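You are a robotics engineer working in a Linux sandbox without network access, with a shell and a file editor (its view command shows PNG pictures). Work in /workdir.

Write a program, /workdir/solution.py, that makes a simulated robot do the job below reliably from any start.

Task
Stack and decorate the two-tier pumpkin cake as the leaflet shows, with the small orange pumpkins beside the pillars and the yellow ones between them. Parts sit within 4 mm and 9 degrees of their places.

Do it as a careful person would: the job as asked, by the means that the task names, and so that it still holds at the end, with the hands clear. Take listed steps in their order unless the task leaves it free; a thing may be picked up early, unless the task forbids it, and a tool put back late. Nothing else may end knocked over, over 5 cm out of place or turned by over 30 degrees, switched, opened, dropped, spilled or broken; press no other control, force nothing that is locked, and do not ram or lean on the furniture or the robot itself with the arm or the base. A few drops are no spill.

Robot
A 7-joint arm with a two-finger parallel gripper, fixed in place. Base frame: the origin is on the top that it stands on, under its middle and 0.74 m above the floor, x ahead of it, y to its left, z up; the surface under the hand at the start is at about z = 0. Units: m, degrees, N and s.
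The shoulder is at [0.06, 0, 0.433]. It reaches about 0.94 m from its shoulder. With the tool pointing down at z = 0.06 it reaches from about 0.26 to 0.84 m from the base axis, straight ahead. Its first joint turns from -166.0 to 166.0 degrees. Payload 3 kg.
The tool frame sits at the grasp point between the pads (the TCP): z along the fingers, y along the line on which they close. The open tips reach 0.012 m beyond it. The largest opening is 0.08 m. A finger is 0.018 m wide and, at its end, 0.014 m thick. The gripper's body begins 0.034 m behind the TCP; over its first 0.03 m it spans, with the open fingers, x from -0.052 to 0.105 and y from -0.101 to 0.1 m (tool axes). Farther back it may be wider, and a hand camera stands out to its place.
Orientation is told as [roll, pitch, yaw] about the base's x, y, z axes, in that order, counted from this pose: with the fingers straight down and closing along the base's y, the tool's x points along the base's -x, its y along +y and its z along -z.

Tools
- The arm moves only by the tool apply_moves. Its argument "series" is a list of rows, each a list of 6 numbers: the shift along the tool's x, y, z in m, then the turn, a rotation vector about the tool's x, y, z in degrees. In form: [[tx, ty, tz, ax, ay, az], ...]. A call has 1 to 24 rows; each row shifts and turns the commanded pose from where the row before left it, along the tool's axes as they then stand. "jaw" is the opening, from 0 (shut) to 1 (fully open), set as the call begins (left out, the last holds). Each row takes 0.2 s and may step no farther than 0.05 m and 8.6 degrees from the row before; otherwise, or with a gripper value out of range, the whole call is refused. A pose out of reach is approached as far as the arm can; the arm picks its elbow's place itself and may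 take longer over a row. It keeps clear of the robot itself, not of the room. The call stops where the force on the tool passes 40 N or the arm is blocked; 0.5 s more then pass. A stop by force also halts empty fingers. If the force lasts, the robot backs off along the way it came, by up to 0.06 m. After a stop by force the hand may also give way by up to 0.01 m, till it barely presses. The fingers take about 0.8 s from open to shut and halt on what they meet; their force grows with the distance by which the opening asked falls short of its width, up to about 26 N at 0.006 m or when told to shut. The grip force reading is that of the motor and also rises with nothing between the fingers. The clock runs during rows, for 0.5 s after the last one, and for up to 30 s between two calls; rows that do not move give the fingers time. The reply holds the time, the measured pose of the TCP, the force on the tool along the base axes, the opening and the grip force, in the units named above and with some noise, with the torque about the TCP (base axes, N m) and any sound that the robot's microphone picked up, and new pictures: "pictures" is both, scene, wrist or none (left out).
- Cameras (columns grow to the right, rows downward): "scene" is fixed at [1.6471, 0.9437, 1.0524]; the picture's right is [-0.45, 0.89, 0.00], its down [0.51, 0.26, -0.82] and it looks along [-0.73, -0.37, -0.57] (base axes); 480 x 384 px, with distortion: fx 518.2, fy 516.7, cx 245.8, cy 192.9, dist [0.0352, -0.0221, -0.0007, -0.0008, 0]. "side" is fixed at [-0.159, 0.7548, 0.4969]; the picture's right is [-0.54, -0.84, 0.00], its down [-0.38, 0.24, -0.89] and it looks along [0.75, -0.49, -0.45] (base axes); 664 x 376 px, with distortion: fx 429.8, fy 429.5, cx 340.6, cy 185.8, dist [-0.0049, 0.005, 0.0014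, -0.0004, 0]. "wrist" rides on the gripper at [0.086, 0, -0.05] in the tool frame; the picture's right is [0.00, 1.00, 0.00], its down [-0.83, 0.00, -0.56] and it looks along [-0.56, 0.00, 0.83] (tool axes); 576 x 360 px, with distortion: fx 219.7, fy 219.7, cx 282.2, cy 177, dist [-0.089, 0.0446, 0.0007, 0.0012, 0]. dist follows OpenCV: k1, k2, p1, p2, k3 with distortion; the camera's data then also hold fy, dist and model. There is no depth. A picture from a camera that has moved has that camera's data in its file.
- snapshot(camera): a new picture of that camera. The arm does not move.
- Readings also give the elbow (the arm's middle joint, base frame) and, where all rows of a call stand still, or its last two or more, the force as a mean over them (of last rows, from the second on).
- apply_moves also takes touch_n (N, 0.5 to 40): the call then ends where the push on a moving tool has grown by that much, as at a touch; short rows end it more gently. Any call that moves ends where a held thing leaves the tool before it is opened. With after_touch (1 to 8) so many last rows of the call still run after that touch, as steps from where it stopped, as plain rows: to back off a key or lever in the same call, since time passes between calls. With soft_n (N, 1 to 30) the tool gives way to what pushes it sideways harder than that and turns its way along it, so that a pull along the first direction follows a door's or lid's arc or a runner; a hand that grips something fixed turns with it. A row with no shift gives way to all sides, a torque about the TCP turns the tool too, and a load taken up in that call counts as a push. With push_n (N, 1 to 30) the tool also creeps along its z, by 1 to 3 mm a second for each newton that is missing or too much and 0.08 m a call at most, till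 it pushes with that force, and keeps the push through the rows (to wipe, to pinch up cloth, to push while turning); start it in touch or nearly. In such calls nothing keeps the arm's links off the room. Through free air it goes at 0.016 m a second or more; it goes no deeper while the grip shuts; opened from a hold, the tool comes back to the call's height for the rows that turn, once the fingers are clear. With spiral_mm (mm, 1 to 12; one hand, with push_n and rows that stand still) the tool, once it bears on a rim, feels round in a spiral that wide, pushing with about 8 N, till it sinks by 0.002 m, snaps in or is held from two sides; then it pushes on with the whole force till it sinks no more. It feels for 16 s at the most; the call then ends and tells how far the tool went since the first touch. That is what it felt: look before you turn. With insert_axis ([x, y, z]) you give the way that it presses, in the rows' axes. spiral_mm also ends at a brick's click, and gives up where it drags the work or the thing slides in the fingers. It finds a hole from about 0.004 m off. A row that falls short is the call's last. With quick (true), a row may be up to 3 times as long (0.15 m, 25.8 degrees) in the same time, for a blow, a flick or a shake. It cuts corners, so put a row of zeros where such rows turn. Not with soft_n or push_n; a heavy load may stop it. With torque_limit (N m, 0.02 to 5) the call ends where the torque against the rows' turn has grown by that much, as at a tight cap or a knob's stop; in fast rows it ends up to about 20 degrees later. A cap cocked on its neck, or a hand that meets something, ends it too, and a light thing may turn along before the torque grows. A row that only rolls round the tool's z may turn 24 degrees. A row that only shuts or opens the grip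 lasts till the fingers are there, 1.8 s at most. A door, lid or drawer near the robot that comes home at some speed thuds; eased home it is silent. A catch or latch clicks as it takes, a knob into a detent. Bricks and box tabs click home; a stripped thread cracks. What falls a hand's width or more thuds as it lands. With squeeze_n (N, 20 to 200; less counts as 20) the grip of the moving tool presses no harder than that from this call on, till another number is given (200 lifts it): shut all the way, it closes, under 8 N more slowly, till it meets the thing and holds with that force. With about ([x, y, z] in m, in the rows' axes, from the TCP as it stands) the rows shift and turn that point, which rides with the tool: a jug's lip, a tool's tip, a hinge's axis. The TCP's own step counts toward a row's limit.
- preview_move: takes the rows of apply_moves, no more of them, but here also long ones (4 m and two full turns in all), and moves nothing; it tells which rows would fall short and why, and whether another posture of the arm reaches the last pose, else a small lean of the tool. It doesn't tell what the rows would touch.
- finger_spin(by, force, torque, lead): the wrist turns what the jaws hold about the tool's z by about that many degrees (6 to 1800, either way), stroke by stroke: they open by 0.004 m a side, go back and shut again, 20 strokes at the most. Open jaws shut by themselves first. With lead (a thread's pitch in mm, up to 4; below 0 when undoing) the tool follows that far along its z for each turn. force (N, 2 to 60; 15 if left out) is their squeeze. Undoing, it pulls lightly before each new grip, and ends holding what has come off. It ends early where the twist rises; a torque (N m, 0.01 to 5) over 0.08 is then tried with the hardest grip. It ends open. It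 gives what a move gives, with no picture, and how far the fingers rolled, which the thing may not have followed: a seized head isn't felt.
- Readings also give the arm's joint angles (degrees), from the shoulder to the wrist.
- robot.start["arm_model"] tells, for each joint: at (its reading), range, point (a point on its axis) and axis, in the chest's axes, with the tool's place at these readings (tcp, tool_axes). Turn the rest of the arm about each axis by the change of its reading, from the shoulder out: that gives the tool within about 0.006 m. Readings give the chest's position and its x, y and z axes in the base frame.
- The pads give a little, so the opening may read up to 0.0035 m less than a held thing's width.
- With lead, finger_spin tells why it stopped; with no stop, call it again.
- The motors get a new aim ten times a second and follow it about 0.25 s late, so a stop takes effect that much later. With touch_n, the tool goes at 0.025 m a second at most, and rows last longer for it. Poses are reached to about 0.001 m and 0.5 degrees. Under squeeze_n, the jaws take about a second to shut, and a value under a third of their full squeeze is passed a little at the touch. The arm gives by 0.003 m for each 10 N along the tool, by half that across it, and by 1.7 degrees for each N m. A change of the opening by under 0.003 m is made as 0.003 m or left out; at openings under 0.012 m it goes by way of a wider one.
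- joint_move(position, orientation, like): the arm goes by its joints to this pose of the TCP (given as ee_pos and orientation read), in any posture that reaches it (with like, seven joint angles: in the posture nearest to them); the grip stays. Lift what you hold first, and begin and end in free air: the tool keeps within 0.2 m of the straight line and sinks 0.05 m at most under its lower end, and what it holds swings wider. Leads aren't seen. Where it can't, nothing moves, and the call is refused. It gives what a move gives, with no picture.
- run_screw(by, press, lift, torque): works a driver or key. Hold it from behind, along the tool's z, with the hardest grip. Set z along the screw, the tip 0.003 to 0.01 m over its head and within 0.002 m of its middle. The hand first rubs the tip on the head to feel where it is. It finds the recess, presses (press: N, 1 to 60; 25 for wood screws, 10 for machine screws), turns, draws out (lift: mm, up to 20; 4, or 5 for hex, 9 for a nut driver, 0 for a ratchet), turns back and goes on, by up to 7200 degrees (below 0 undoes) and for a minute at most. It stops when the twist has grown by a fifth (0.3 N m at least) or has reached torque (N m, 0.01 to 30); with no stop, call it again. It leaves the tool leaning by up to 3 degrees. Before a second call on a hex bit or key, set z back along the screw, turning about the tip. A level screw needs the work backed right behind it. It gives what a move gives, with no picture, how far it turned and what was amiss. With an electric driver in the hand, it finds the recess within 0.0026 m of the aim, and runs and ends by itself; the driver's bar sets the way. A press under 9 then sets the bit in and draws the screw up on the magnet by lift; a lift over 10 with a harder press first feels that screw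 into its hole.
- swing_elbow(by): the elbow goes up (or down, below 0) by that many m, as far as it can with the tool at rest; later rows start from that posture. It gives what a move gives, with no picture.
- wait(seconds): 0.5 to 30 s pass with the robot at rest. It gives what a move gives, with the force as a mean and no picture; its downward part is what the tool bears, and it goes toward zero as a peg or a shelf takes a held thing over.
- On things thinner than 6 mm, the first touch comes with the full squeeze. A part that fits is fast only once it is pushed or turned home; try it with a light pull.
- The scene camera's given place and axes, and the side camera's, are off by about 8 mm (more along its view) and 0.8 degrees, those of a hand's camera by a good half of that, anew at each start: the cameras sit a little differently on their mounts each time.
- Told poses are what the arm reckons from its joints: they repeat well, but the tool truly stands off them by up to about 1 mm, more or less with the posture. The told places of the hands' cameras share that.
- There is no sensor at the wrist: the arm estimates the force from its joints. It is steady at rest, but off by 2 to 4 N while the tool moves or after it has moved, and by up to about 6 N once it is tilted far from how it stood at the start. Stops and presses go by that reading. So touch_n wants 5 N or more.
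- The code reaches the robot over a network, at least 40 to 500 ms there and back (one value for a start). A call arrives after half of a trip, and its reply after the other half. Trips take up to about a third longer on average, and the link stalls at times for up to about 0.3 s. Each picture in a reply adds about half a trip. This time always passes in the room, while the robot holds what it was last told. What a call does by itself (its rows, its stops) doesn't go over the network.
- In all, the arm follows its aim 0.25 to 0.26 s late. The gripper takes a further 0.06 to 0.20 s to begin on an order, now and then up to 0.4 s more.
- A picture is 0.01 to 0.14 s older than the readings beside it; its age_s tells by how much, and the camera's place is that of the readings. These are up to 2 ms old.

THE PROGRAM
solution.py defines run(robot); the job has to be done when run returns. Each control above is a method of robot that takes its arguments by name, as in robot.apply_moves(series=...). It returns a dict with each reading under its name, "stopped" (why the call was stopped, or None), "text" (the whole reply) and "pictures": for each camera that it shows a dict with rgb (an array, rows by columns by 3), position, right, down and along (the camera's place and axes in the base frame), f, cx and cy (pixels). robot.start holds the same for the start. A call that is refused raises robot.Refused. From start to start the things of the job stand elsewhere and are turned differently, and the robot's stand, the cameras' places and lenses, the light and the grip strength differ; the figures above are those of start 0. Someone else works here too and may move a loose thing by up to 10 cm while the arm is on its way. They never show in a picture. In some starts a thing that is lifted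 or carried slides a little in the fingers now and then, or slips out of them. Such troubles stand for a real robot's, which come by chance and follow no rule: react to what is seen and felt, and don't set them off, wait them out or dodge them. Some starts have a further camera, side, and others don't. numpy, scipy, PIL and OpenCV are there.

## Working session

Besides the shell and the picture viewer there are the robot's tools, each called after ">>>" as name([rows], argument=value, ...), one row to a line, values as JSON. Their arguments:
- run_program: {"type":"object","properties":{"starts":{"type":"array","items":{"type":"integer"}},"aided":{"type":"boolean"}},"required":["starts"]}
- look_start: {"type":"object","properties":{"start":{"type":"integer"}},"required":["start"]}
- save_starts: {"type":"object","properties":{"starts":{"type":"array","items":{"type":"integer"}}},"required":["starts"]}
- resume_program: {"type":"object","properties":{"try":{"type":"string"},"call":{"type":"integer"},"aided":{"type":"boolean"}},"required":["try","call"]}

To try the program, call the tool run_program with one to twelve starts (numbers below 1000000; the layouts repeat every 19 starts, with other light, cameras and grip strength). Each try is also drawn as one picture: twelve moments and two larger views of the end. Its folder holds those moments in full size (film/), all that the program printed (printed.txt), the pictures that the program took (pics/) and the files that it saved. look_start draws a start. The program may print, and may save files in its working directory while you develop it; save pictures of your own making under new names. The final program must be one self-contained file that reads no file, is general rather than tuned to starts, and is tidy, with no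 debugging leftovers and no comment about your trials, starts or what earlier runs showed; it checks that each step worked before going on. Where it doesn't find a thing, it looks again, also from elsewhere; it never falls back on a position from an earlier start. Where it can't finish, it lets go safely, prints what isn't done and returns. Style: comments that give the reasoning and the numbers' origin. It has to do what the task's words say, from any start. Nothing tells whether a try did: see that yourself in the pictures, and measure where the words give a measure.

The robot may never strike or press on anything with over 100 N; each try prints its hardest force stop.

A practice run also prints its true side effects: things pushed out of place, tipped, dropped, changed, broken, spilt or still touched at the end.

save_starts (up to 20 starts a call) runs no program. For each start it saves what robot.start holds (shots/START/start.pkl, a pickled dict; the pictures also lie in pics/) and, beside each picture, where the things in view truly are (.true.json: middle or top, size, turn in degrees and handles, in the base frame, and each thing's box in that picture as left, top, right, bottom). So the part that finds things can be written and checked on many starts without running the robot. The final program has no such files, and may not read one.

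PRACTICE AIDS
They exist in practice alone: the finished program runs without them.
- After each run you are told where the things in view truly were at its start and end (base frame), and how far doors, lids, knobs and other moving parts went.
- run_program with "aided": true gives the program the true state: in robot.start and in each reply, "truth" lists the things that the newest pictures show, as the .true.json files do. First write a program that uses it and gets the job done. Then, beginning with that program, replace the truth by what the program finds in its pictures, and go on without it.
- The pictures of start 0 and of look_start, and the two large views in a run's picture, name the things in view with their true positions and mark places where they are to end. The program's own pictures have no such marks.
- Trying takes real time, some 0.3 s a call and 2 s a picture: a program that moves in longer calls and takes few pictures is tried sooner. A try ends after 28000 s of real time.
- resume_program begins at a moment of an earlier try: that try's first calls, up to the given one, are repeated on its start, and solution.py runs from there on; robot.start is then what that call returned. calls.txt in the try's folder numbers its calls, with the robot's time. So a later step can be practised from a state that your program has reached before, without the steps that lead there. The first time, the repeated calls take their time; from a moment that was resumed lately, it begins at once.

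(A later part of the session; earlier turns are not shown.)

```bash
cd /workdir; wc -l src/*.py; ls runs | tail -5
```

```text
   54 src/p0_kit.py
  209 src/p1_arm.py
  175 src/p2_plan.py
  576 src/p3_see.py
  294 src/p4_job.py
  596 src/p5_run.py
 1904 total
175_start0
175_start1
175_start12
177_start0
177_start1
```

```bash
cd /workdir; cat src/p1_arm.py src/p0_kit.py
```

```text
"""Stacks and decorates the two-tier pumpkin cake, in the leaflet's order.

Lengths are in m, angles in degrees, forces in N; places are in the base frame, table at z = 0.
Sizes of the kit and of the hand are fixed; every place is found anew in the pictures.
"""
import itertools
from collections import namedtuple

import cv2
import numpy as np
from scipy.ndimage import gaussian_filter1d, map_coordinates
from scipy.optimize import least_squares
from scipy.spatial.transform import Rotation

UP = np.array([0.0, 0.0, 1.0])
FINGERS_DOWN = np.diag([-1.0, 1.0, -1.0])   # the tool's axes at orientation [0, 0, 0]
FULL_OPENING = 0.08


class Trouble(Exception):
    """A step did not work; the caller looks again and retries, or gives up."""


# ---------------------------------------------------------------------------------- geometry

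def heading(azimuth):
    return np.array([np.cos(np.radians(azimuth)), np.sin(np.radians(azimuth)), 0.0])


def azimuth_of(v):
    return np.degrees(np.arctan2(v[1], v[0]))


def wrap(angle, period=360.0):
    return (angle + period / 2) % period - period / 2


def at_height(point, z):
    return np.array([point[0], point[1], z])


def apart(a, b):
    """Distance seen from above."""
    return np.hypot(a[0] - b[0], a[1] - b[1])


def unit(v):
    return v / np.linalg.norm(v, axis=-1, keepdims=True)


def turned(axis, angle):
    return Rotation.from_euler(axis, angle, degrees=True).as_matrix()


def leaning(yaw, lean):
    """Tool axes with level jaws and the fingers tipped by `lean` from straight down toward `yaw`."""
    return turned('z', yaw) @ turned('y', -lean) @ FINGERS_DOWN


def sideways(azimuth, pitch):
    """Tool axes with one finger above the other, coming from `azimuth`, `pitch` below level."""
    out, s, c = heading(azimuth), np.sin(np.radians(pitch)), np.cos(np.radians(pitch))
    y, z = c * UP - s * out, -c * out - s * UP
    return np.stack([np.cross(y, z), y, z], axis=1)


# --------------------------------------------------------------------------------------- arm

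class Kinematics:
    """The arm as robot.start describes it; used to pick postures and to check their paths."""

    def __init__(self, start):
        model, axes = start['arm_model'], np.array(start['chest axes']).T
        origin = np.array(start['chest position'])
        self.q0 = np.array(model['at'])
        self.low, self.high = np.array(model['range']).T
        self.points = np.array(model['point']) @ axes.T + origin
        self.axes = unit(np.array(model['axis']) @ axes.T)
        self.tcp = axes @ model['tcp'] + origin
        self.tool = Rotation.from_matrix(axes @ np.array(model['tool_axes']).T).as_matrix()

    def forward(self, q):
        """The tool's place and axes, and each joint's point and axis."""
        turns = Rotation.from_rotvec(self.axes * np.radians(q - self.q0)[:, None]).as_matrix()
        R, shift = np.eye(3), np.zeros(3)
        points, axes = np.empty((7, 3)), np.empty((7, 3))
        for i in range(7):
            points[i], axes[i] = R @ self.points[i] + shift, R @ self.axes[i]
            R = R @ turns[i]
            shift = points[i] - R @ self.points[i]
        return R @ self.tcp + shift, R @ self.tool, points, axes

    def inverse(self, p, R, seed):
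        """Damped least squares; the spare joint keeps the elbow up and the joints off their ends."""
        q = np.array(seed, float)
        for i in range(60):
            place, tool, points, axes = self.forward(q)
            error = np.r_[p - place, 0.3 * Rotation.from_matrix(R @ tool.T).as_rotvec()]
            if i > 14 and np.linalg.norm(error) < 2e-4:
                return q
            jacobian = np.vstack([np.cross(axes, place - points).T, 0.3 * axes.T])
            inverse = jacobian.T @ np.linalg.inv(jacobian @ jacobian.T + 1e-4 * np.eye(6))
            wish = 0.5 * (np.exp((self.low - q) / 8) - np.exp((q - self.high) / 8))
            wish[2] -= 0.8 * np.radians(q[2])
            change = inverse @ error + (i < 14) * (wish - inverse @ (jacobian @ wish))
            change *= min(1.0, 0.3 / (np.abs(change).max() + 1e-9))
            q = np.clip(q + np.degrees(change), self.low + 1, self.high - 1)
        return None

    def seeds(self, p, R):
        """First guesses: the arm turned toward the point, the wrist straight or bent either way."""
        toward = azimuth_of(p - self.points[0])
        if abs(R[2, 1]) > 0.7:
            left = np.sign(wrap(azimuth_of(R[:, 2]) - toward))
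            return [np.array([toward - 10 * left, 50, 0, 100, 90 * left, 60, -90 + 35 * left])]
        roll = (toward - azimuth_of(R[:, 1]) + 90 + 225) % 360 - 225
        return [np.array([toward, 20, 0, 125, 0, 45, roll])]

    def margin(self, q):
        return min((q - self.low).min(), (self.high - q).min())


class Arm:
    """The robot's calls, with poses in the base frame."""

    def __init__(self, robot):
        self.robot, self.reply = robot, robot.start
        self.aim = self.p, self.R       # the commanded pose, from which the rows count
        self.trim = np.zeros(3)         # what has to be added to an aim for the tool to get there

    p = property(lambda self: np.array(self.reply['ee_pos']))
    R = property(lambda self: turned('xyz', self.reply['orientation']) @ FINGERS_DOWN)
    q = property(lambda self: np.array(self.reply['joint angles']))
    force = property(lambda self: np.array(self.reply['contact_force']))
    width = property(lambda self: self.reply['grip_width'])
    squeeze = property(lambda self: self.reply['grip_force'])

    def _rows(self, p, R, step, turn):
        p0, R0 = self.aim
        spin = Rotation.from_matrix(R0.T @ R).as_rotvec()
        count = max(1, int(np.ceil(max(np.linalg.norm(p - p0) / step,
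                                       np.degrees(np.linalg.norm(spin)) / turn))))
        frames = [R0 @ Rotation.from_rotvec(spin * i / count).as_matrix() for i in range(count)]
        return [np.r_[frame.T @ (p - p0) / count, np.degrees(spin) / count].tolist() for frame in frames]

    def move(self, p, R, step=0.02, turn=6.0, rest=0, **options):
        """Goes straight to the pose, `step` per 0.2 s; returns why it was stopped, or None."""
        rows = self._rows(p + self.trim, R, step, turn) + [[0.0] * 6] * rest
        for first in range(0, len(rows), 24):
            self.reply = self.robot.apply_moves(series=rows[first:first + 24], **options)
            if self.reply['stopped']:
                self.aim, self.trim = (self.p, self.R), np.zeros(3)
                return self.reply['stopped']
        self.aim = p + self.trim, R
        return None

    def align(self, p, R, point=np.zeros(3)):
        """Goes to the pose and takes out what `point` (tool axes) is still off by, if over 0.4 mm."""
        stopped = self.move(p, R, step=0.006)
        for _ in range(2):
            error = p + R @ point - (self.p + self.R @ point)
            if stopped or np.linalg.norm(error) < 0.0004:
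                break
            self.trim = self.trim + np.clip(error, -0.005, 0.005)
            stopped = self.move(p, R)
        return stopped

    def swing(self, p, R, q):
        """Goes by the joints to the pose, in the posture nearest to q."""
        angles = Rotation.from_matrix(R @ FINGERS_DOWN).as_euler('xyz', degrees=True)
        self.reply = self.robot.joint_move(position=p.tolist(), orientation=angles.tolist(), like=q.tolist())
        self.aim = (self.p, self.R) if self.reply['stopped'] else (p, R)
        self.trim = np.zeros(3)
        return self.reply['stopped']

    def stay(self, rows=1, **options):
        self.reply = self.robot.apply_moves(series=[[0.0] * 6] * rows, **options)
        if self.reply['stopped']:
            self.aim, self.trim = (self.p, self.R), np.zeros(3)

    def jaws(self, opening, **options):
        self.stay(3, jaw=float(np.clip(opening / FULL_OPENING, 0, 1)), **options)

    def order_rounded_down(self, opening):
        """The order near `opening` that the jaws, coming from fully open, overshoot the most.

        They stop on a grid of whole mm whose zero wanders from grip to grip; halving finds the
        order that is only just rounded down. The jaws must be in free air, and end open.
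        """
        def reached(order):
            self.jaws(order)
            width = self.width
            self.jaws(FULL_OPENING)
            return width

        low, high, width = opening, opening + 0.001, reached(opening)
        for _ in range(4):
            middle = (low + high) / 2
            low, high = (low, middle) if reached(middle) > width + 0.0005 else (middle, high)
        return low - 0.00003

    def wait(self, seconds):
        self.reply = self.robot.wait(seconds=seconds)

    def picture(self):
        """A still row first: a picture is up to 0.14 s older than the pose that comes with it."""
        self.stay(pictures='wrist')
        return self.reply['pictures']['wrist']


# ----------------------------------------------------------------------------------- the kit

BOARD_TOP = 0.012
CAKE_TOP, CAKE_RADIUS = 0.078, 0.103                  # the large tier, with its piped edge
GOLD_TOP, GOLD_RADIUS = 0.004, 0.122                  # the card under it
PILLAR_RING, PUMPKIN_RING = 0.045, 0.081              # the circles that its holes lie on
PILLAR_HOLE, PICK_HOLE, PILLAR_MOUTH, STICK_HOLE = 0.0082, 0.0029, 0.005, 0.0045    # radii
PILLAR_TOP = 0.127
PEDESTAL_TOP, PEDESTAL_RADIUS = 0.052, 0.03
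PLATE_RADIUS, PLATE_THICKNESS, PEG_LENGTH = 0.068, 0.004, 0.012
TIER_RADIUS, TIER_HEIGHT = 0.047, 0.054               # the small tier, from the plate's underside
TIER_TOP = PILLAR_TOP + TIER_HEIGHT
SPONGE_HEIGHTS = (0.013, 0.024, 0.026, 0.028, 0.030, 0.042, 0.044)
CREAM_EDGES = ((0.016, 1), (0.0214, -1), (0.0333, 1), (0.0387, -1))     # height; +1: the cream is above
TIER_BOARD = ((-0.115, -0.1), (0.185, 0.1))           # corners, from the pedestal, x toward the pillars
LEAFLET_SIZE, LEAFLET_LEAN, LEAFLET_TOP = np.array([0.42, 0.308]), 30.5, 0.27    # the tallest thing

# A part that stands upright in a holder and goes upright into a hole. foot, top, holder (its rim)
# and grip (the TCP) are heights while it is in the holder; `sunk` is how deep it goes into its hole.
# The grip is deep, with pad to spare if the part slides in it. Leans: pillars
# stand at the edge of the reach, so the fingers point outward; for pumpkins the hand leans away
# from the pillars and the camera looks down on the hole; the stick stands close under the robot's
# plate and is taken almost from the side, with the pads' front half (`short`).
Kind = namedtuple('Kind', 'name radius foot top holder grip short sunk opening leans')
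PILLAR = Kind('pillar', 0.008, 0.012, 0.127, 0.027, 0.113, 0.0, 0.066, 0.036, (15, 25, 35))
ORANGE = Kind('orange pumpkin', 0.0125, 0.014, 0.058, 0.034, 0.046, 0.0, 0.020, 0.040, (-15, -22))
YELLOW = ORANGE._replace(name='yellow pumpkin')
LARGE = Kind('large pumpkin', 0.022, 0.014, 0.068, 0.034, 0.052, 0.0, 0.020, 0.060, (-15, -25, -35))
STICK = Kind('cinnamon stick', 0.004, 0.012, 0.052, 0.027, 0.041, 0.004, 0.014, 0.020, (-40, -48, -55, -62))
HOLES = {PILLAR: PILLAR_HOLE, ORANGE: PICK_HOLE, YELLOW: PICK_HOLE, LARGE: PICK_HOLE, STICK: STICK_HOLE}
RESTING_TILTS = (66, 90, 136)       # a fallen pumpkin lies on its pick, its flank or its stem

# A hole in the large tier: the part that it takes, its circle and its azimuth from a pillar's hole.
Place = namedtuple('Place', 'kind ring angle')
PLACES = [Place(kind, ring, angle + offset)
          for kind, ring, offset in ((PILLAR, PILLAR_RING, 0), (ORANGE, PUMPKIN_RING, 0), (YELLOW, PUMPKIN_RING, 60))
          for angle in (0, 120, 240)]
TOPPINGS = [Place(LARGE, 0, 0), Place(STICK, 0, 0)]     # on the small tier, one in the other

Pose = namedtuple('Pose', 'middle yaw')


def seated_top(kind, height):
    """The height of a part's top when it stands in a hole whose rim is at `height`."""
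    return height - kind.sunk + kind.top - kind.foot


class Disc(Pose):
    """The large tier; yaw is the azimuth of a pillar's hole."""

    def hole(self, place):
        return at_height(self.middle + place.ring * heading(self.yaw + place.angle), CAKE_TOP)
```

```bash
cd /workdir; cat src/p5_run.py | head -420
```

```text
# ----------------------------------------------------------------------------------- the job

class Job:
    ATTEMPTS = 7        # at each step; a fallen part may take four of them

    def __init__(self, robot):
        self.robot, self.arm, self.table = robot, Arm(robot), Table()
        self.planner = Planner(self.arm)
        self.mount, self.calibrated = np.zeros(6), False
        self.held = None        # a Grip or a HeldTier
        self.origin = None      # the Way by which the held thing was taken, up to the last pose passed
        self.lost_at = None     # where a part left the hand, till it has been looked for
        self.sandwich, self.strength = SANDWICH, 26.0       # the full squeeze; each grip tells it anew

    # ------------------------------------------------------------------------------ moving

    def load(self):
        if self.held is None:
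            return []
        return [part_balls(self.held) if isinstance(self.held, Grip) else tier_balls(self.held)]

    def check_hold(self):
        """A hard part keeps the jaws apart (the pads give by up to 5 mm); the soft tier is checked by sight."""
        if isinstance(self.held, Grip) and not -0.006 < self.arm.width - 2 * self.held.kind.radius < 0.003:
            kind, self.held, self.lost_at = self.held.kind, None, self.arm.p
            raise Trouble(f'the {kind.name} is not in the fingers')

    def follow(self, motion):
        """A stop for a lost thing also comes when it has only slid; then the move goes on."""
        for _ in range(3):
            stopped = motion()
            self.check_hold()
            if not stopped:
                return
            if 'left the tool' not in stopped:
                break
            if isinstance(self.held, HeldTier) and self.sandwich_force() < 0.3 * SANDWICH_FORCE:
                self.held = None
                raise Trouble('the small tier slipped out of the grip')
        raise Trouble(f'the arm was stopped ({stopped})')

    def go(self, p, R, **options):
        self.follow(lambda: self.arm.move(p, R, **options))

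    def plan(self, ways, obstacles, what, least=0.001):
        way = self.planner.best(ways, obstacles, least)
        if way is None:
            raise Trouble(f'there is no free way to {what}')
        return way

    def travel(self, way):
        balls = np.vstack([hand_balls(self.arm.width), *self.load()])
        self.follow(lambda: self.planner.travel(way, self.table.obstacles(), balls))

    def back_off(self):
        """Out from between things after a step has failed; a hand that is high up is clear already."""
        arm = self.arm
        if self.table.obstacles().gap(posed(np.vstack([hand_balls(arm.width), *self.load()]), arm.p, arm.R)) < 0.01:
            arm.move(arm.p + 0.04 * (UP if self.held else way_out(arm.R)), arm.R, step=0.005)

    # ----------------------------------------------------------------------------- looking

    def past_the_hand(self, picture, hidden=()):
        carried = finger_balls(self.arm.width) + self.load()
        return View(picture, self.mount, [posed(balls, self.arm.p, self.arm.R) for balls in carried] + list(hidden))

    def view(self, hidden=()):
        picture = self.arm.picture()
        self.check_hold()
        return self.past_the_hand(picture, hidden)

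    def look_at(self, points, distance, slants, earlier=None, toward=None, hidden=()):
        """Goes where the points are in view, but not to an `earlier` place of the camera."""
        earlier = [] if earlier is None else earlier
        balls = np.vstack([hand_balls(self.arm.width), *self.load()])
        ways = view_ways(points, distance, slants, balls, earlier, toward)
        self.travel(self.plan(ways, self.table.obstacles(), 'look from', least=0.012))
        view = self.view(hidden)
        earlier.append(view.origin)
        return view

    def glance(self):
        """A first idea of the cake and the leaflet from the fixed camera, good to about 2 cm."""
        view = View(self.robot.start['pictures']['scene'])
        for middle, _, _ in search(view, CAKE_PATTERN, grid([0.3, 0], 0.75, 0.02), 0.02, least=0.7):
            self.table.cake, self.table.leaflet = Disc(middle, 0.0), find_leaflet(view, middle, least=0.55)

    def overview(self):
        """From high up: the cake roughly, the leaflet and the two boards; sweeps the table if need be."""
        table, earlier = self.table, []
        sweep = [0.5 * heading(azimuth) for azimuth in (0, 35, -35, 70, -70)]
        middle = table.cake.middle if table.cake else sweep.pop(0)
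        for _ in range(9):
            points = circle(0.25, 0.03)
            if table.leaflet:       # the boards lie left and right of the cake, as the leaflet faces it
                points = points * [0.8, 1.5, 1] @ turned('z', table.leaflet.yaw).T
            view = self.look_at(middle + points, 0.46, (5, 15, -10), earlier)
            found = search(view, CAKE_FROM_ABOVE, grid(middle, 0.3, 0.015), 0.015, least=0.6)
            if found:
                middle = found[0][0]
                table.leaflet = (find_leaflet(view, middle, table.leaflet) or find_leaflet(view, middle)
                                 or table.leaflet)
                table.patches = blue_patches(view, middle)
                if table.leaflet and len(table.patches) == 2:
                    table.cake = Disc(middle, table.cake.yaw if table.cake else 0.0)
                    return view
            elif sweep:
                middle = sweep.pop(0)
        raise Trouble('the cake, the leaflet and the two boards were not all found')

    def calibrate(self):
        """The hand's camera is up to 1 cm off its told place; the cake's holes, seen from four sides, tell how."""
        table, views, cakes = self.table, [], []
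        for turn, slant in ((-70, 28), (70, 28), (0, 38), (0, -10), (-35, 10), (35, 10)):
            view = self.look_at(table.cake.middle + circle(0.09, CAKE_TOP), 0.21, (slant,),
                                toward=azimuth_of(table.cake.middle) + turn)
            cake = find_cake(view, table.cake.middle, 0.04, table.filled)
            if cake:
                views, cakes = views + [view], cakes + [cake]
            if len(views) == 4:
                mount, cake, misfit = calibrate(views, cakes, table.filled)
                if misfit < 1.2:
                    self.mount, self.calibrated, table.cake = mount, True, cake
                    return
                break
        raise Trouble("the cake's holes were not seen in the same places from four sides")

    def locate_cake(self):
        """By its marks; once the small tier covers those, by the topmost hole."""
        table, earlier = self.table, []
        for _ in range(3):
            top = table.stacked[-1][1] if table.stacked else CAKE_TOP
            view = self.look_at(table.cake.middle + circle(0.09, top), 0.23, (5, 18), earlier)
            if table.stacked:
                hole = find_hole(view, at_height(table.cake.middle, top), (PICK_HOLE, STICK_HOLE)[len(table.stacked) > 1], 0.025)
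                cake = None if hole is None else table.cake._replace(middle=at_height(hole, 0))
            else:
                cake = find_cake(view, table.cake.middle, 0.12, table.filled)
            if cake:
                table.cake = cake
                return
        raise Trouble('the cake is not where it was')

    def missing(self):
        """The kinds of which fewer are known than the cake still needs."""
        needed = [place.kind for place in PLACES + TOPPINGS if place not in self.table.filled]
        known = [kind for kind, _ in self.table.waiting] + ([self.held.kind] if isinstance(self.held, Grip) else [])
        return [kind for kind in set(needed) if known.count(kind) < needed.count(kind)]

    def look_at_boards(self):
        """Finds the parts and the small tier; looks from other sides while something is missing."""
        table, earlier = self.table, []
        table.waiting, table.tier = [], None
        # What stands on the cake must not be taken for a part on a board behind it.
        cake = [np.c_[np.vstack([circle(r, z) for z in (0, top)]) + [x, y, 0], np.zeros(24)]
                for x, y, r, _, top in table.drums()]
        for patch in table.patches * 4:
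            points = np.vstack([patch[::3], patch[::7] + 0.09 * UP])
            view = self.look_at(points, 0.3, (15, 5, -15, 28), earlier, hidden=cake)
            poses = on_blue(view, grid(patch.mean(axis=0), 0.2, 0.003))
            for shape, count in ((PILLAR, 3), (LARGE, 1), (ORANGE, 6), (STICK, 1)):
                for kind, spot in find_parts(view, shape, poses, count):
                    if all(apart(spot, other) > 0.03 for _, other in table.waiting):
                        table.waiting.append((kind, spot))
            if table.tier is None and not table.stacked:
                table.tier = find_tier(view, patch.mean(axis=0), 0.15)
                if table.tier is not None:
                    table.board = find_board(view, table.tier) or table.board
            if not self.missing() and (table.stacked or table.tier is not None and table.board):
                return

    def survey(self):
        view = self.overview()
        if self.calibrated:
            self.locate_cake()
        else:
            self.calibrate()
            view.remount(self.mount)
            self.table.leaflet = find_leaflet(view, self.table.cake.middle, self.table.leaflet) or self.table.leaflet
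        self.look_at_boards()

    # ------------------------------------------------------------------- the upright parts

    def pick(self, kind):
        table, arm = self.table, self.arm
        least = -0.002 if kind is STICK else 0.001      # under the robot's plate a finger may have to brush it
        options = [(self.planner.best(pick_ways(kind, spot), table.obstacles(skip=spot), least), spot)
                   for other, spot in table.waiting if other is kind]
        if not any(way for way, _ in options):
            raise Trouble(f'no {kind.name} was found within reach')
        way, spot = min((option for option in options if option[0]), key=lambda option: option[0].cost)
        arm.jaws(kind.opening)
        self.travel(way)
        # Measured again from the very posture that takes it, so that the arm's own errors cancel.
        found = find_parts(self.view(), kind, grid(spot, 0.006, 0.003), 1)
        if not found or found[0][0] is not kind or apart(found[0][1], spot) > 0.006:
            raise Trouble(f'the {kind.name} is not where it was')
        table.waiting = [entry for entry in table.waiting if entry[1] is not spot]
        table.holders.append((kind, spot))
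        self.take(way._replace(poses=[(p + found[0][1] - spot, R) for p, R in way.poses]))

    def take(self, way, **options):
        arm, kind = self.arm, way.note.kind
        self.go(*way.poses[1])
        self.go(*way.poses[2], **(options or {'step': 0.008}))
        arm.jaws(0.0, squeeze_n=20 if kind is STICK else 200)       # the full squeeze cracks cinnamon
        self.held, self.origin = way.note, way
        self.check_hold()
        self.strength = arm.squeeze
        self.go(*way.poses[3], step=0.006)
        self.go(*way.poses[4])

    def fallen_candidates(self, kind, spots):
        """What looks like that part and is not a known thing: (middle, yaw, the height that it lies on)."""
        table, earlier = self.table, []
        for spot in spots:
            view = self.look_at(at_height(spot, 0) + circle(0.18, 0), 0.36, (5, 15, 28), earlier)
            grounds = [(spot, 0.22, BOARD_TOP / 2), (table.cake.middle, CAKE_RADIUS, CAKE_TOP)]
            for middle, reach, ground in grounds + [(table.cake.middle, TIER_RADIUS, TIER_TOP)] * bool(table.stacked):
                for p, yaw in find_lying(view, kind, middle, reach, ground):
                    if apart(p, middle) < reach and table.obstacles(floor=0.0).gap(sight_balls(p, view.origin, 0.0)) > -0.002:
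                        yield p, yaw, ground

    def find_fallen(self, kind):
        """Looks where it was lost, then twice over the table; returns its pose and two near views of it."""
        spots = [self.table.cake.middle] + [patch.mean(axis=0) for patch in self.table.patches]
        spots, self.lost_at, tried = [self.lost_at] * (self.lost_at is not None) + 2 * spots, None, []
        for middle, yaw, ground in self.fallen_candidates(kind, spots):
            if sum(apart(middle, other) < 0.02 for other in tried) < 2:
                tried.append(middle)
                # A pillar's mouth only shows from its own end.
                sides = (yaw, yaw + 180) if kind in (PILLAR, STICK) else azimuth_of(middle) + np.array([-70, 70])
                earlier = []
                views = [self.look_at(middle + circle(0.06, 0), 0.19, (32, 22, 12), earlier, side) for side in sides]
                sightings = [find_lying(view, kind, middle, 0.02, ground) for view in views]
                fit = all(sightings) and fit_lying(views, kind, [found[0] for found in sightings])
                if fit:
                    return fit, views
        raise Trouble(f'no {kind.name} was found')

    def pick_up(self, kind):
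        """Takes a part that has fallen."""
        table = self.table
        (tip, axis, _), views = self.find_fallen(kind)
        if axis[2] > np.cos(np.radians(25)):
            raise Trouble(f'the {kind.name} stands in a holder')
        # The fingers may have to go down to the table, so the boards' edges count.
        near = grid(tip + (kind.grip - kind.foot) * axis, 0.07, 0.005) + BOARD_TOP * UP
        blue = np.any([view.read('blue', view.pixels(near)) > 0.5 for view in views], axis=0)
        flat = [(x, y, 0.004, 0, BOARD_TOP) for x, y, _ in near[blue]] + [(*table.cake.middle[:2], GOLD_RADIUS, 0, GOLD_TOP)]
        way = self.plan(fallen_ways(kind, tip, axis), table.obstacles(floor=0.0, more=flat), f'the fallen {kind.name}')
        self.arm.jaws(kind.opening)
        self.travel(way)
        self.take(way, step=0.003, touch_n=12)
        self.origin = self.planner.best(laying_ways(self.held, table.patches), table.obstacles()) or way

    def sight_held_part(self):
        """Measures the part in the grip, where it may have slid or turned; returns a view of what lies beyond it."""
        arm, picture = self.arm, self.arm.picture()
        self.check_hold()
        view, (kind, tip, axis) = View(picture, self.mount), self.held
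        if kind is STICK and axis @ unit(CAMERA) > 0.85:    # seen end on, it shows neither a slide nor a turn
            return self.past_the_hand(picture)
        slides = np.arange(-0.002, kind.top - kind.grip + 0.012, 0.001)
        pitches = np.degrees(0.003 / (kind.top - kind.foot)) * np.arange(-4, 5)
        guesses = [(arm.p + arm.R @ turned('y', pitch) @ (tip - slide * axis), arm.R @ turned('y', pitch) @ axis)
                   for slide, pitch in itertools.product(slides, pitches)]
        fit, least = None, 0.6
        for guess in [(arm.p + arm.R @ tip, arm.R @ axis)] + clearest([view], kind, guesses, 3):
            other = fit_part(view, kind, guess, arm.R[:, 1], -tip @ axis, [0.001, 0.0007, 0.002, 0.01, 0.04])
            if other.share > least:
                fit, least = other, other.share + 0.03
        if fit:
            # The lean is measured to 2.5 degrees only, and a pillar that is set by that much binds in its hole.
            turned_in_grip = (arm.R @ axis) @ fit[1] < np.cos(np.radians(4))
            self.held = Grip(kind, arm.R.T @ (fit[0] - arm.p), arm.R.T @ fit[1] if turned_in_grip else axis)
        return self.past_the_hand(picture)

    def sight_hole(self, view, place):
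        """The hole as this picture has it; one that doesn't show is inferred from the nearest marks."""
        table = self.table
        hole = table.hole(place)
        if unit(view.origin - hole)[2] < 0.5:       # at so flat a look, a mm of height counts as two ahead
            return None
        if not place.ring:
            return find_hole(view, hole, HOLES[place.kind], 0.005)
        marks = sight_marks(view, table.cake, table.filled)
        if place in marks or not marks:
            return marks.get(place)
        return hole + np.average([at_height(p - table.hole(other), 0) for other, p in marks.items()], axis=0,
                                 weights=[(apart(p, hole) + 0.02) ** -2 for p in marks.values()])

    def come_over(self, place):
        """Brings the held part to its hole; returns the hole and the tool's axes.

        Part and hole are measured in one picture, so that the camera's errors are the same for both.
        """
        table, confirmed = self.table, False
        for _ in range(4):
            expected, planned = table.hole(place), self.held
            ways = set_ways(planned, expected, table.top(expected))
            way = self.plan(ways, table.obstacles(sink=expected[2]), 'the hole')
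            self.travel(way)
            hole = self.sight_hole(self.sight_held_part(), place)
            if self.held.axis is not planned.axis:
                continue        # the hand has to lean otherwise, and needs room for that
            if hole is not None or confirmed:
                return expected if hole is None else hole, upright(self.held, way.note)
            self.locate_cake()
            confirmed = apart(table.hole(place), expected) < 0.003
        raise Trouble('the hole was not found')

    def enters(self, over, R):
        """Sinks the tip 8 mm, feeling at rest after each step, as the force is unsteady on the move.

        A tip beside the hole meets 1.5 to 3 N for each mm, so these steps end under the 7 N that dent.
        """
        arm = self.arm
        self.go(over + 0.002 * UP, R, step=0.004, rest=2)
        force, sag = arm.force[2], arm.p[2] - over[2] - 0.002
        for depth in (-0.0003, 0.001, 0.0023, 0.0037, 0.0055, 0.008):
            self.go(over - depth * UP, R, rest=2)
            if arm.force[2] - force > 3.2 or arm.p[2] - (over[2] - depth) - sag > 0.0015:
                self.go(over + 0.005 * UP, R)
                return False
        return True

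    def set_in(self, place):
        """Returns whether the part is then seen in its place."""
        table, arm, kind = self.table, self.arm, place.kind
        hole, R = self.come_over(place)
        aim = hole - R @ self.held.tip
        self.go(aim + 0.02 * UP, R, step=0.01)
        self.follow(lambda: arm.align(aim + 0.008 * UP, R, self.held.tip))
        tries = aim + NEAR_MISSES @ turned('z', azimuth_of(np.cross(R[:, 1], UP))).T
        over = next((p for p in tries if self.enters(p, R)), None)
        if over is None:
            raise Trouble(f'the {kind.name} did not go into its hole')
        depth = sinking(self.held, over, R, table.top(table.hole(place)))
        arm.move(over - depth * UP, R, step=0.005, touch_n=6)
        self.check_hold()
        if over[2] - arm.p[2] < depth / 2:      # deeper than that it is guided, and slips on when let go
            self.go(over + 0.008 * UP, R, step=0.005)
            raise Trouble(f'the {kind.name} stuck in its hole')
        self.held = None
        arm.jaws(kind.opening - 0.004 * (kind is not STICK))
        table.filled.add(place)
        if not place.ring:
            table.stacked.append((kind.radius, seated_top(kind, hole[2])))
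        self.go(arm.aim[0] - 0.03 * R[:, 2], R, step=0.01)
        self.go(arm.aim[0] + 0.03 * UP, R)
        return stands_in(self.view(), kind, hole)

    def confirm(self, place):
        """Looks from elsewhere. A hole counts as taken, and is kept clear of, till it is seen empty."""
        table, kind, earlier = self.table, place.kind, []
        hole = table.hole(place)
        for _ in range(3):
            view = self.look_at(hole + circle(0.04, 0.02), 0.2, (30, 40), earlier)
            if stands_in(view, kind, hole):
                return
            if find_hole(view, hole, HOLES[kind], 0.002) is not None:
                table.filled.remove(place)
                del table.stacked[len(table.stacked) - (not place.ring):]
                self.lost_at = hole
                break
        raise Trouble(f'the {kind.name} does not stand in its hole')

    def add_part(self, place):
        if place in self.table.filled:
            return self.confirm(place)
        if self.held is None:
            in_holder = self.lost_at is None and any(kind is place.kind for kind, _ in self.table.waiting)
            (self.pick if in_holder else self.pick_up)(place.kind)
        if not self.set_in(place):
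            self.confirm(place)

    # ---------------------------------------------------------------------- the small tier

    def measure_tier(self):
        """The tier and its board in one picture, so that the one is known well against the other."""
        table, earlier = self.table, []
        for _ in range(3):
            points = table.board.middle + board_edges(0.01, 3)[0] @ turned('z', table.board.yaw).T
            view = self.look_at(points, 0.3, (10, 0, 25), earlier)
            tier, board = find_tier(view, table.board.middle, 0.03), find_board(view, table.board.middle)
            if tier is not None and board:
                table.tier, table.board = tier, board
                return
        raise Trouble('the small tier is not on its pedestal')

    def overhang_tier(self, azimuth):
        table, short = self.table, 0.0
        for pushes in range(5):
            goal = table.board.middle + OVERHANG * heading(azimuth)
            if apart(table.tier, goal) < 0.002:
                return
            # Leaning fingers meet the rounded edge late; a second push makes up for what the first fell short by.
            ahead = unit(at_height(goal - table.tier, 0))
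            way = self.plan(push_ways(table.tier, goal + short * ahead), table.obstacles(), 'the small tier')
            self.arm.jaws(PUSH_OPENING)
            self.travel(way)
            self.follow(lambda: self.arm.align(*way.poses[1]))
            self.go(*way.poses[2], step=0.002)
            for pose in way.poses[3:]:
                self.go(*pose)
            self.arm.jaws(FULL_OPENING)
            self.measure_tier()
            short = 0.0 if pushes % 2 else np.clip((goal - table.tier) @ ahead, 0, 0.004)
        raise Trouble('the small tier did not slide to the edge of its pedestal')

    def sight_held_tier(self):
        """Measures the tier in the grip; returns a view of what lies beyond it."""
        arm, picture = self.arm, self.arm.picture()
        view = View(picture, self.mount, [posed(balls, arm.p, arm.R) for balls in finger_balls(arm.width)])
        for droop, out in ((0, 0), (8, 0.002), (0, 0.008), (14, 0.006)):     # it turns about the lower pad's tip
            turn, pivot = turned('x', droop), np.array([0, self.held.middle[1], 0.012])
            middle = pivot + turn @ (self.held.middle + [0, 0, out] - pivot)
```

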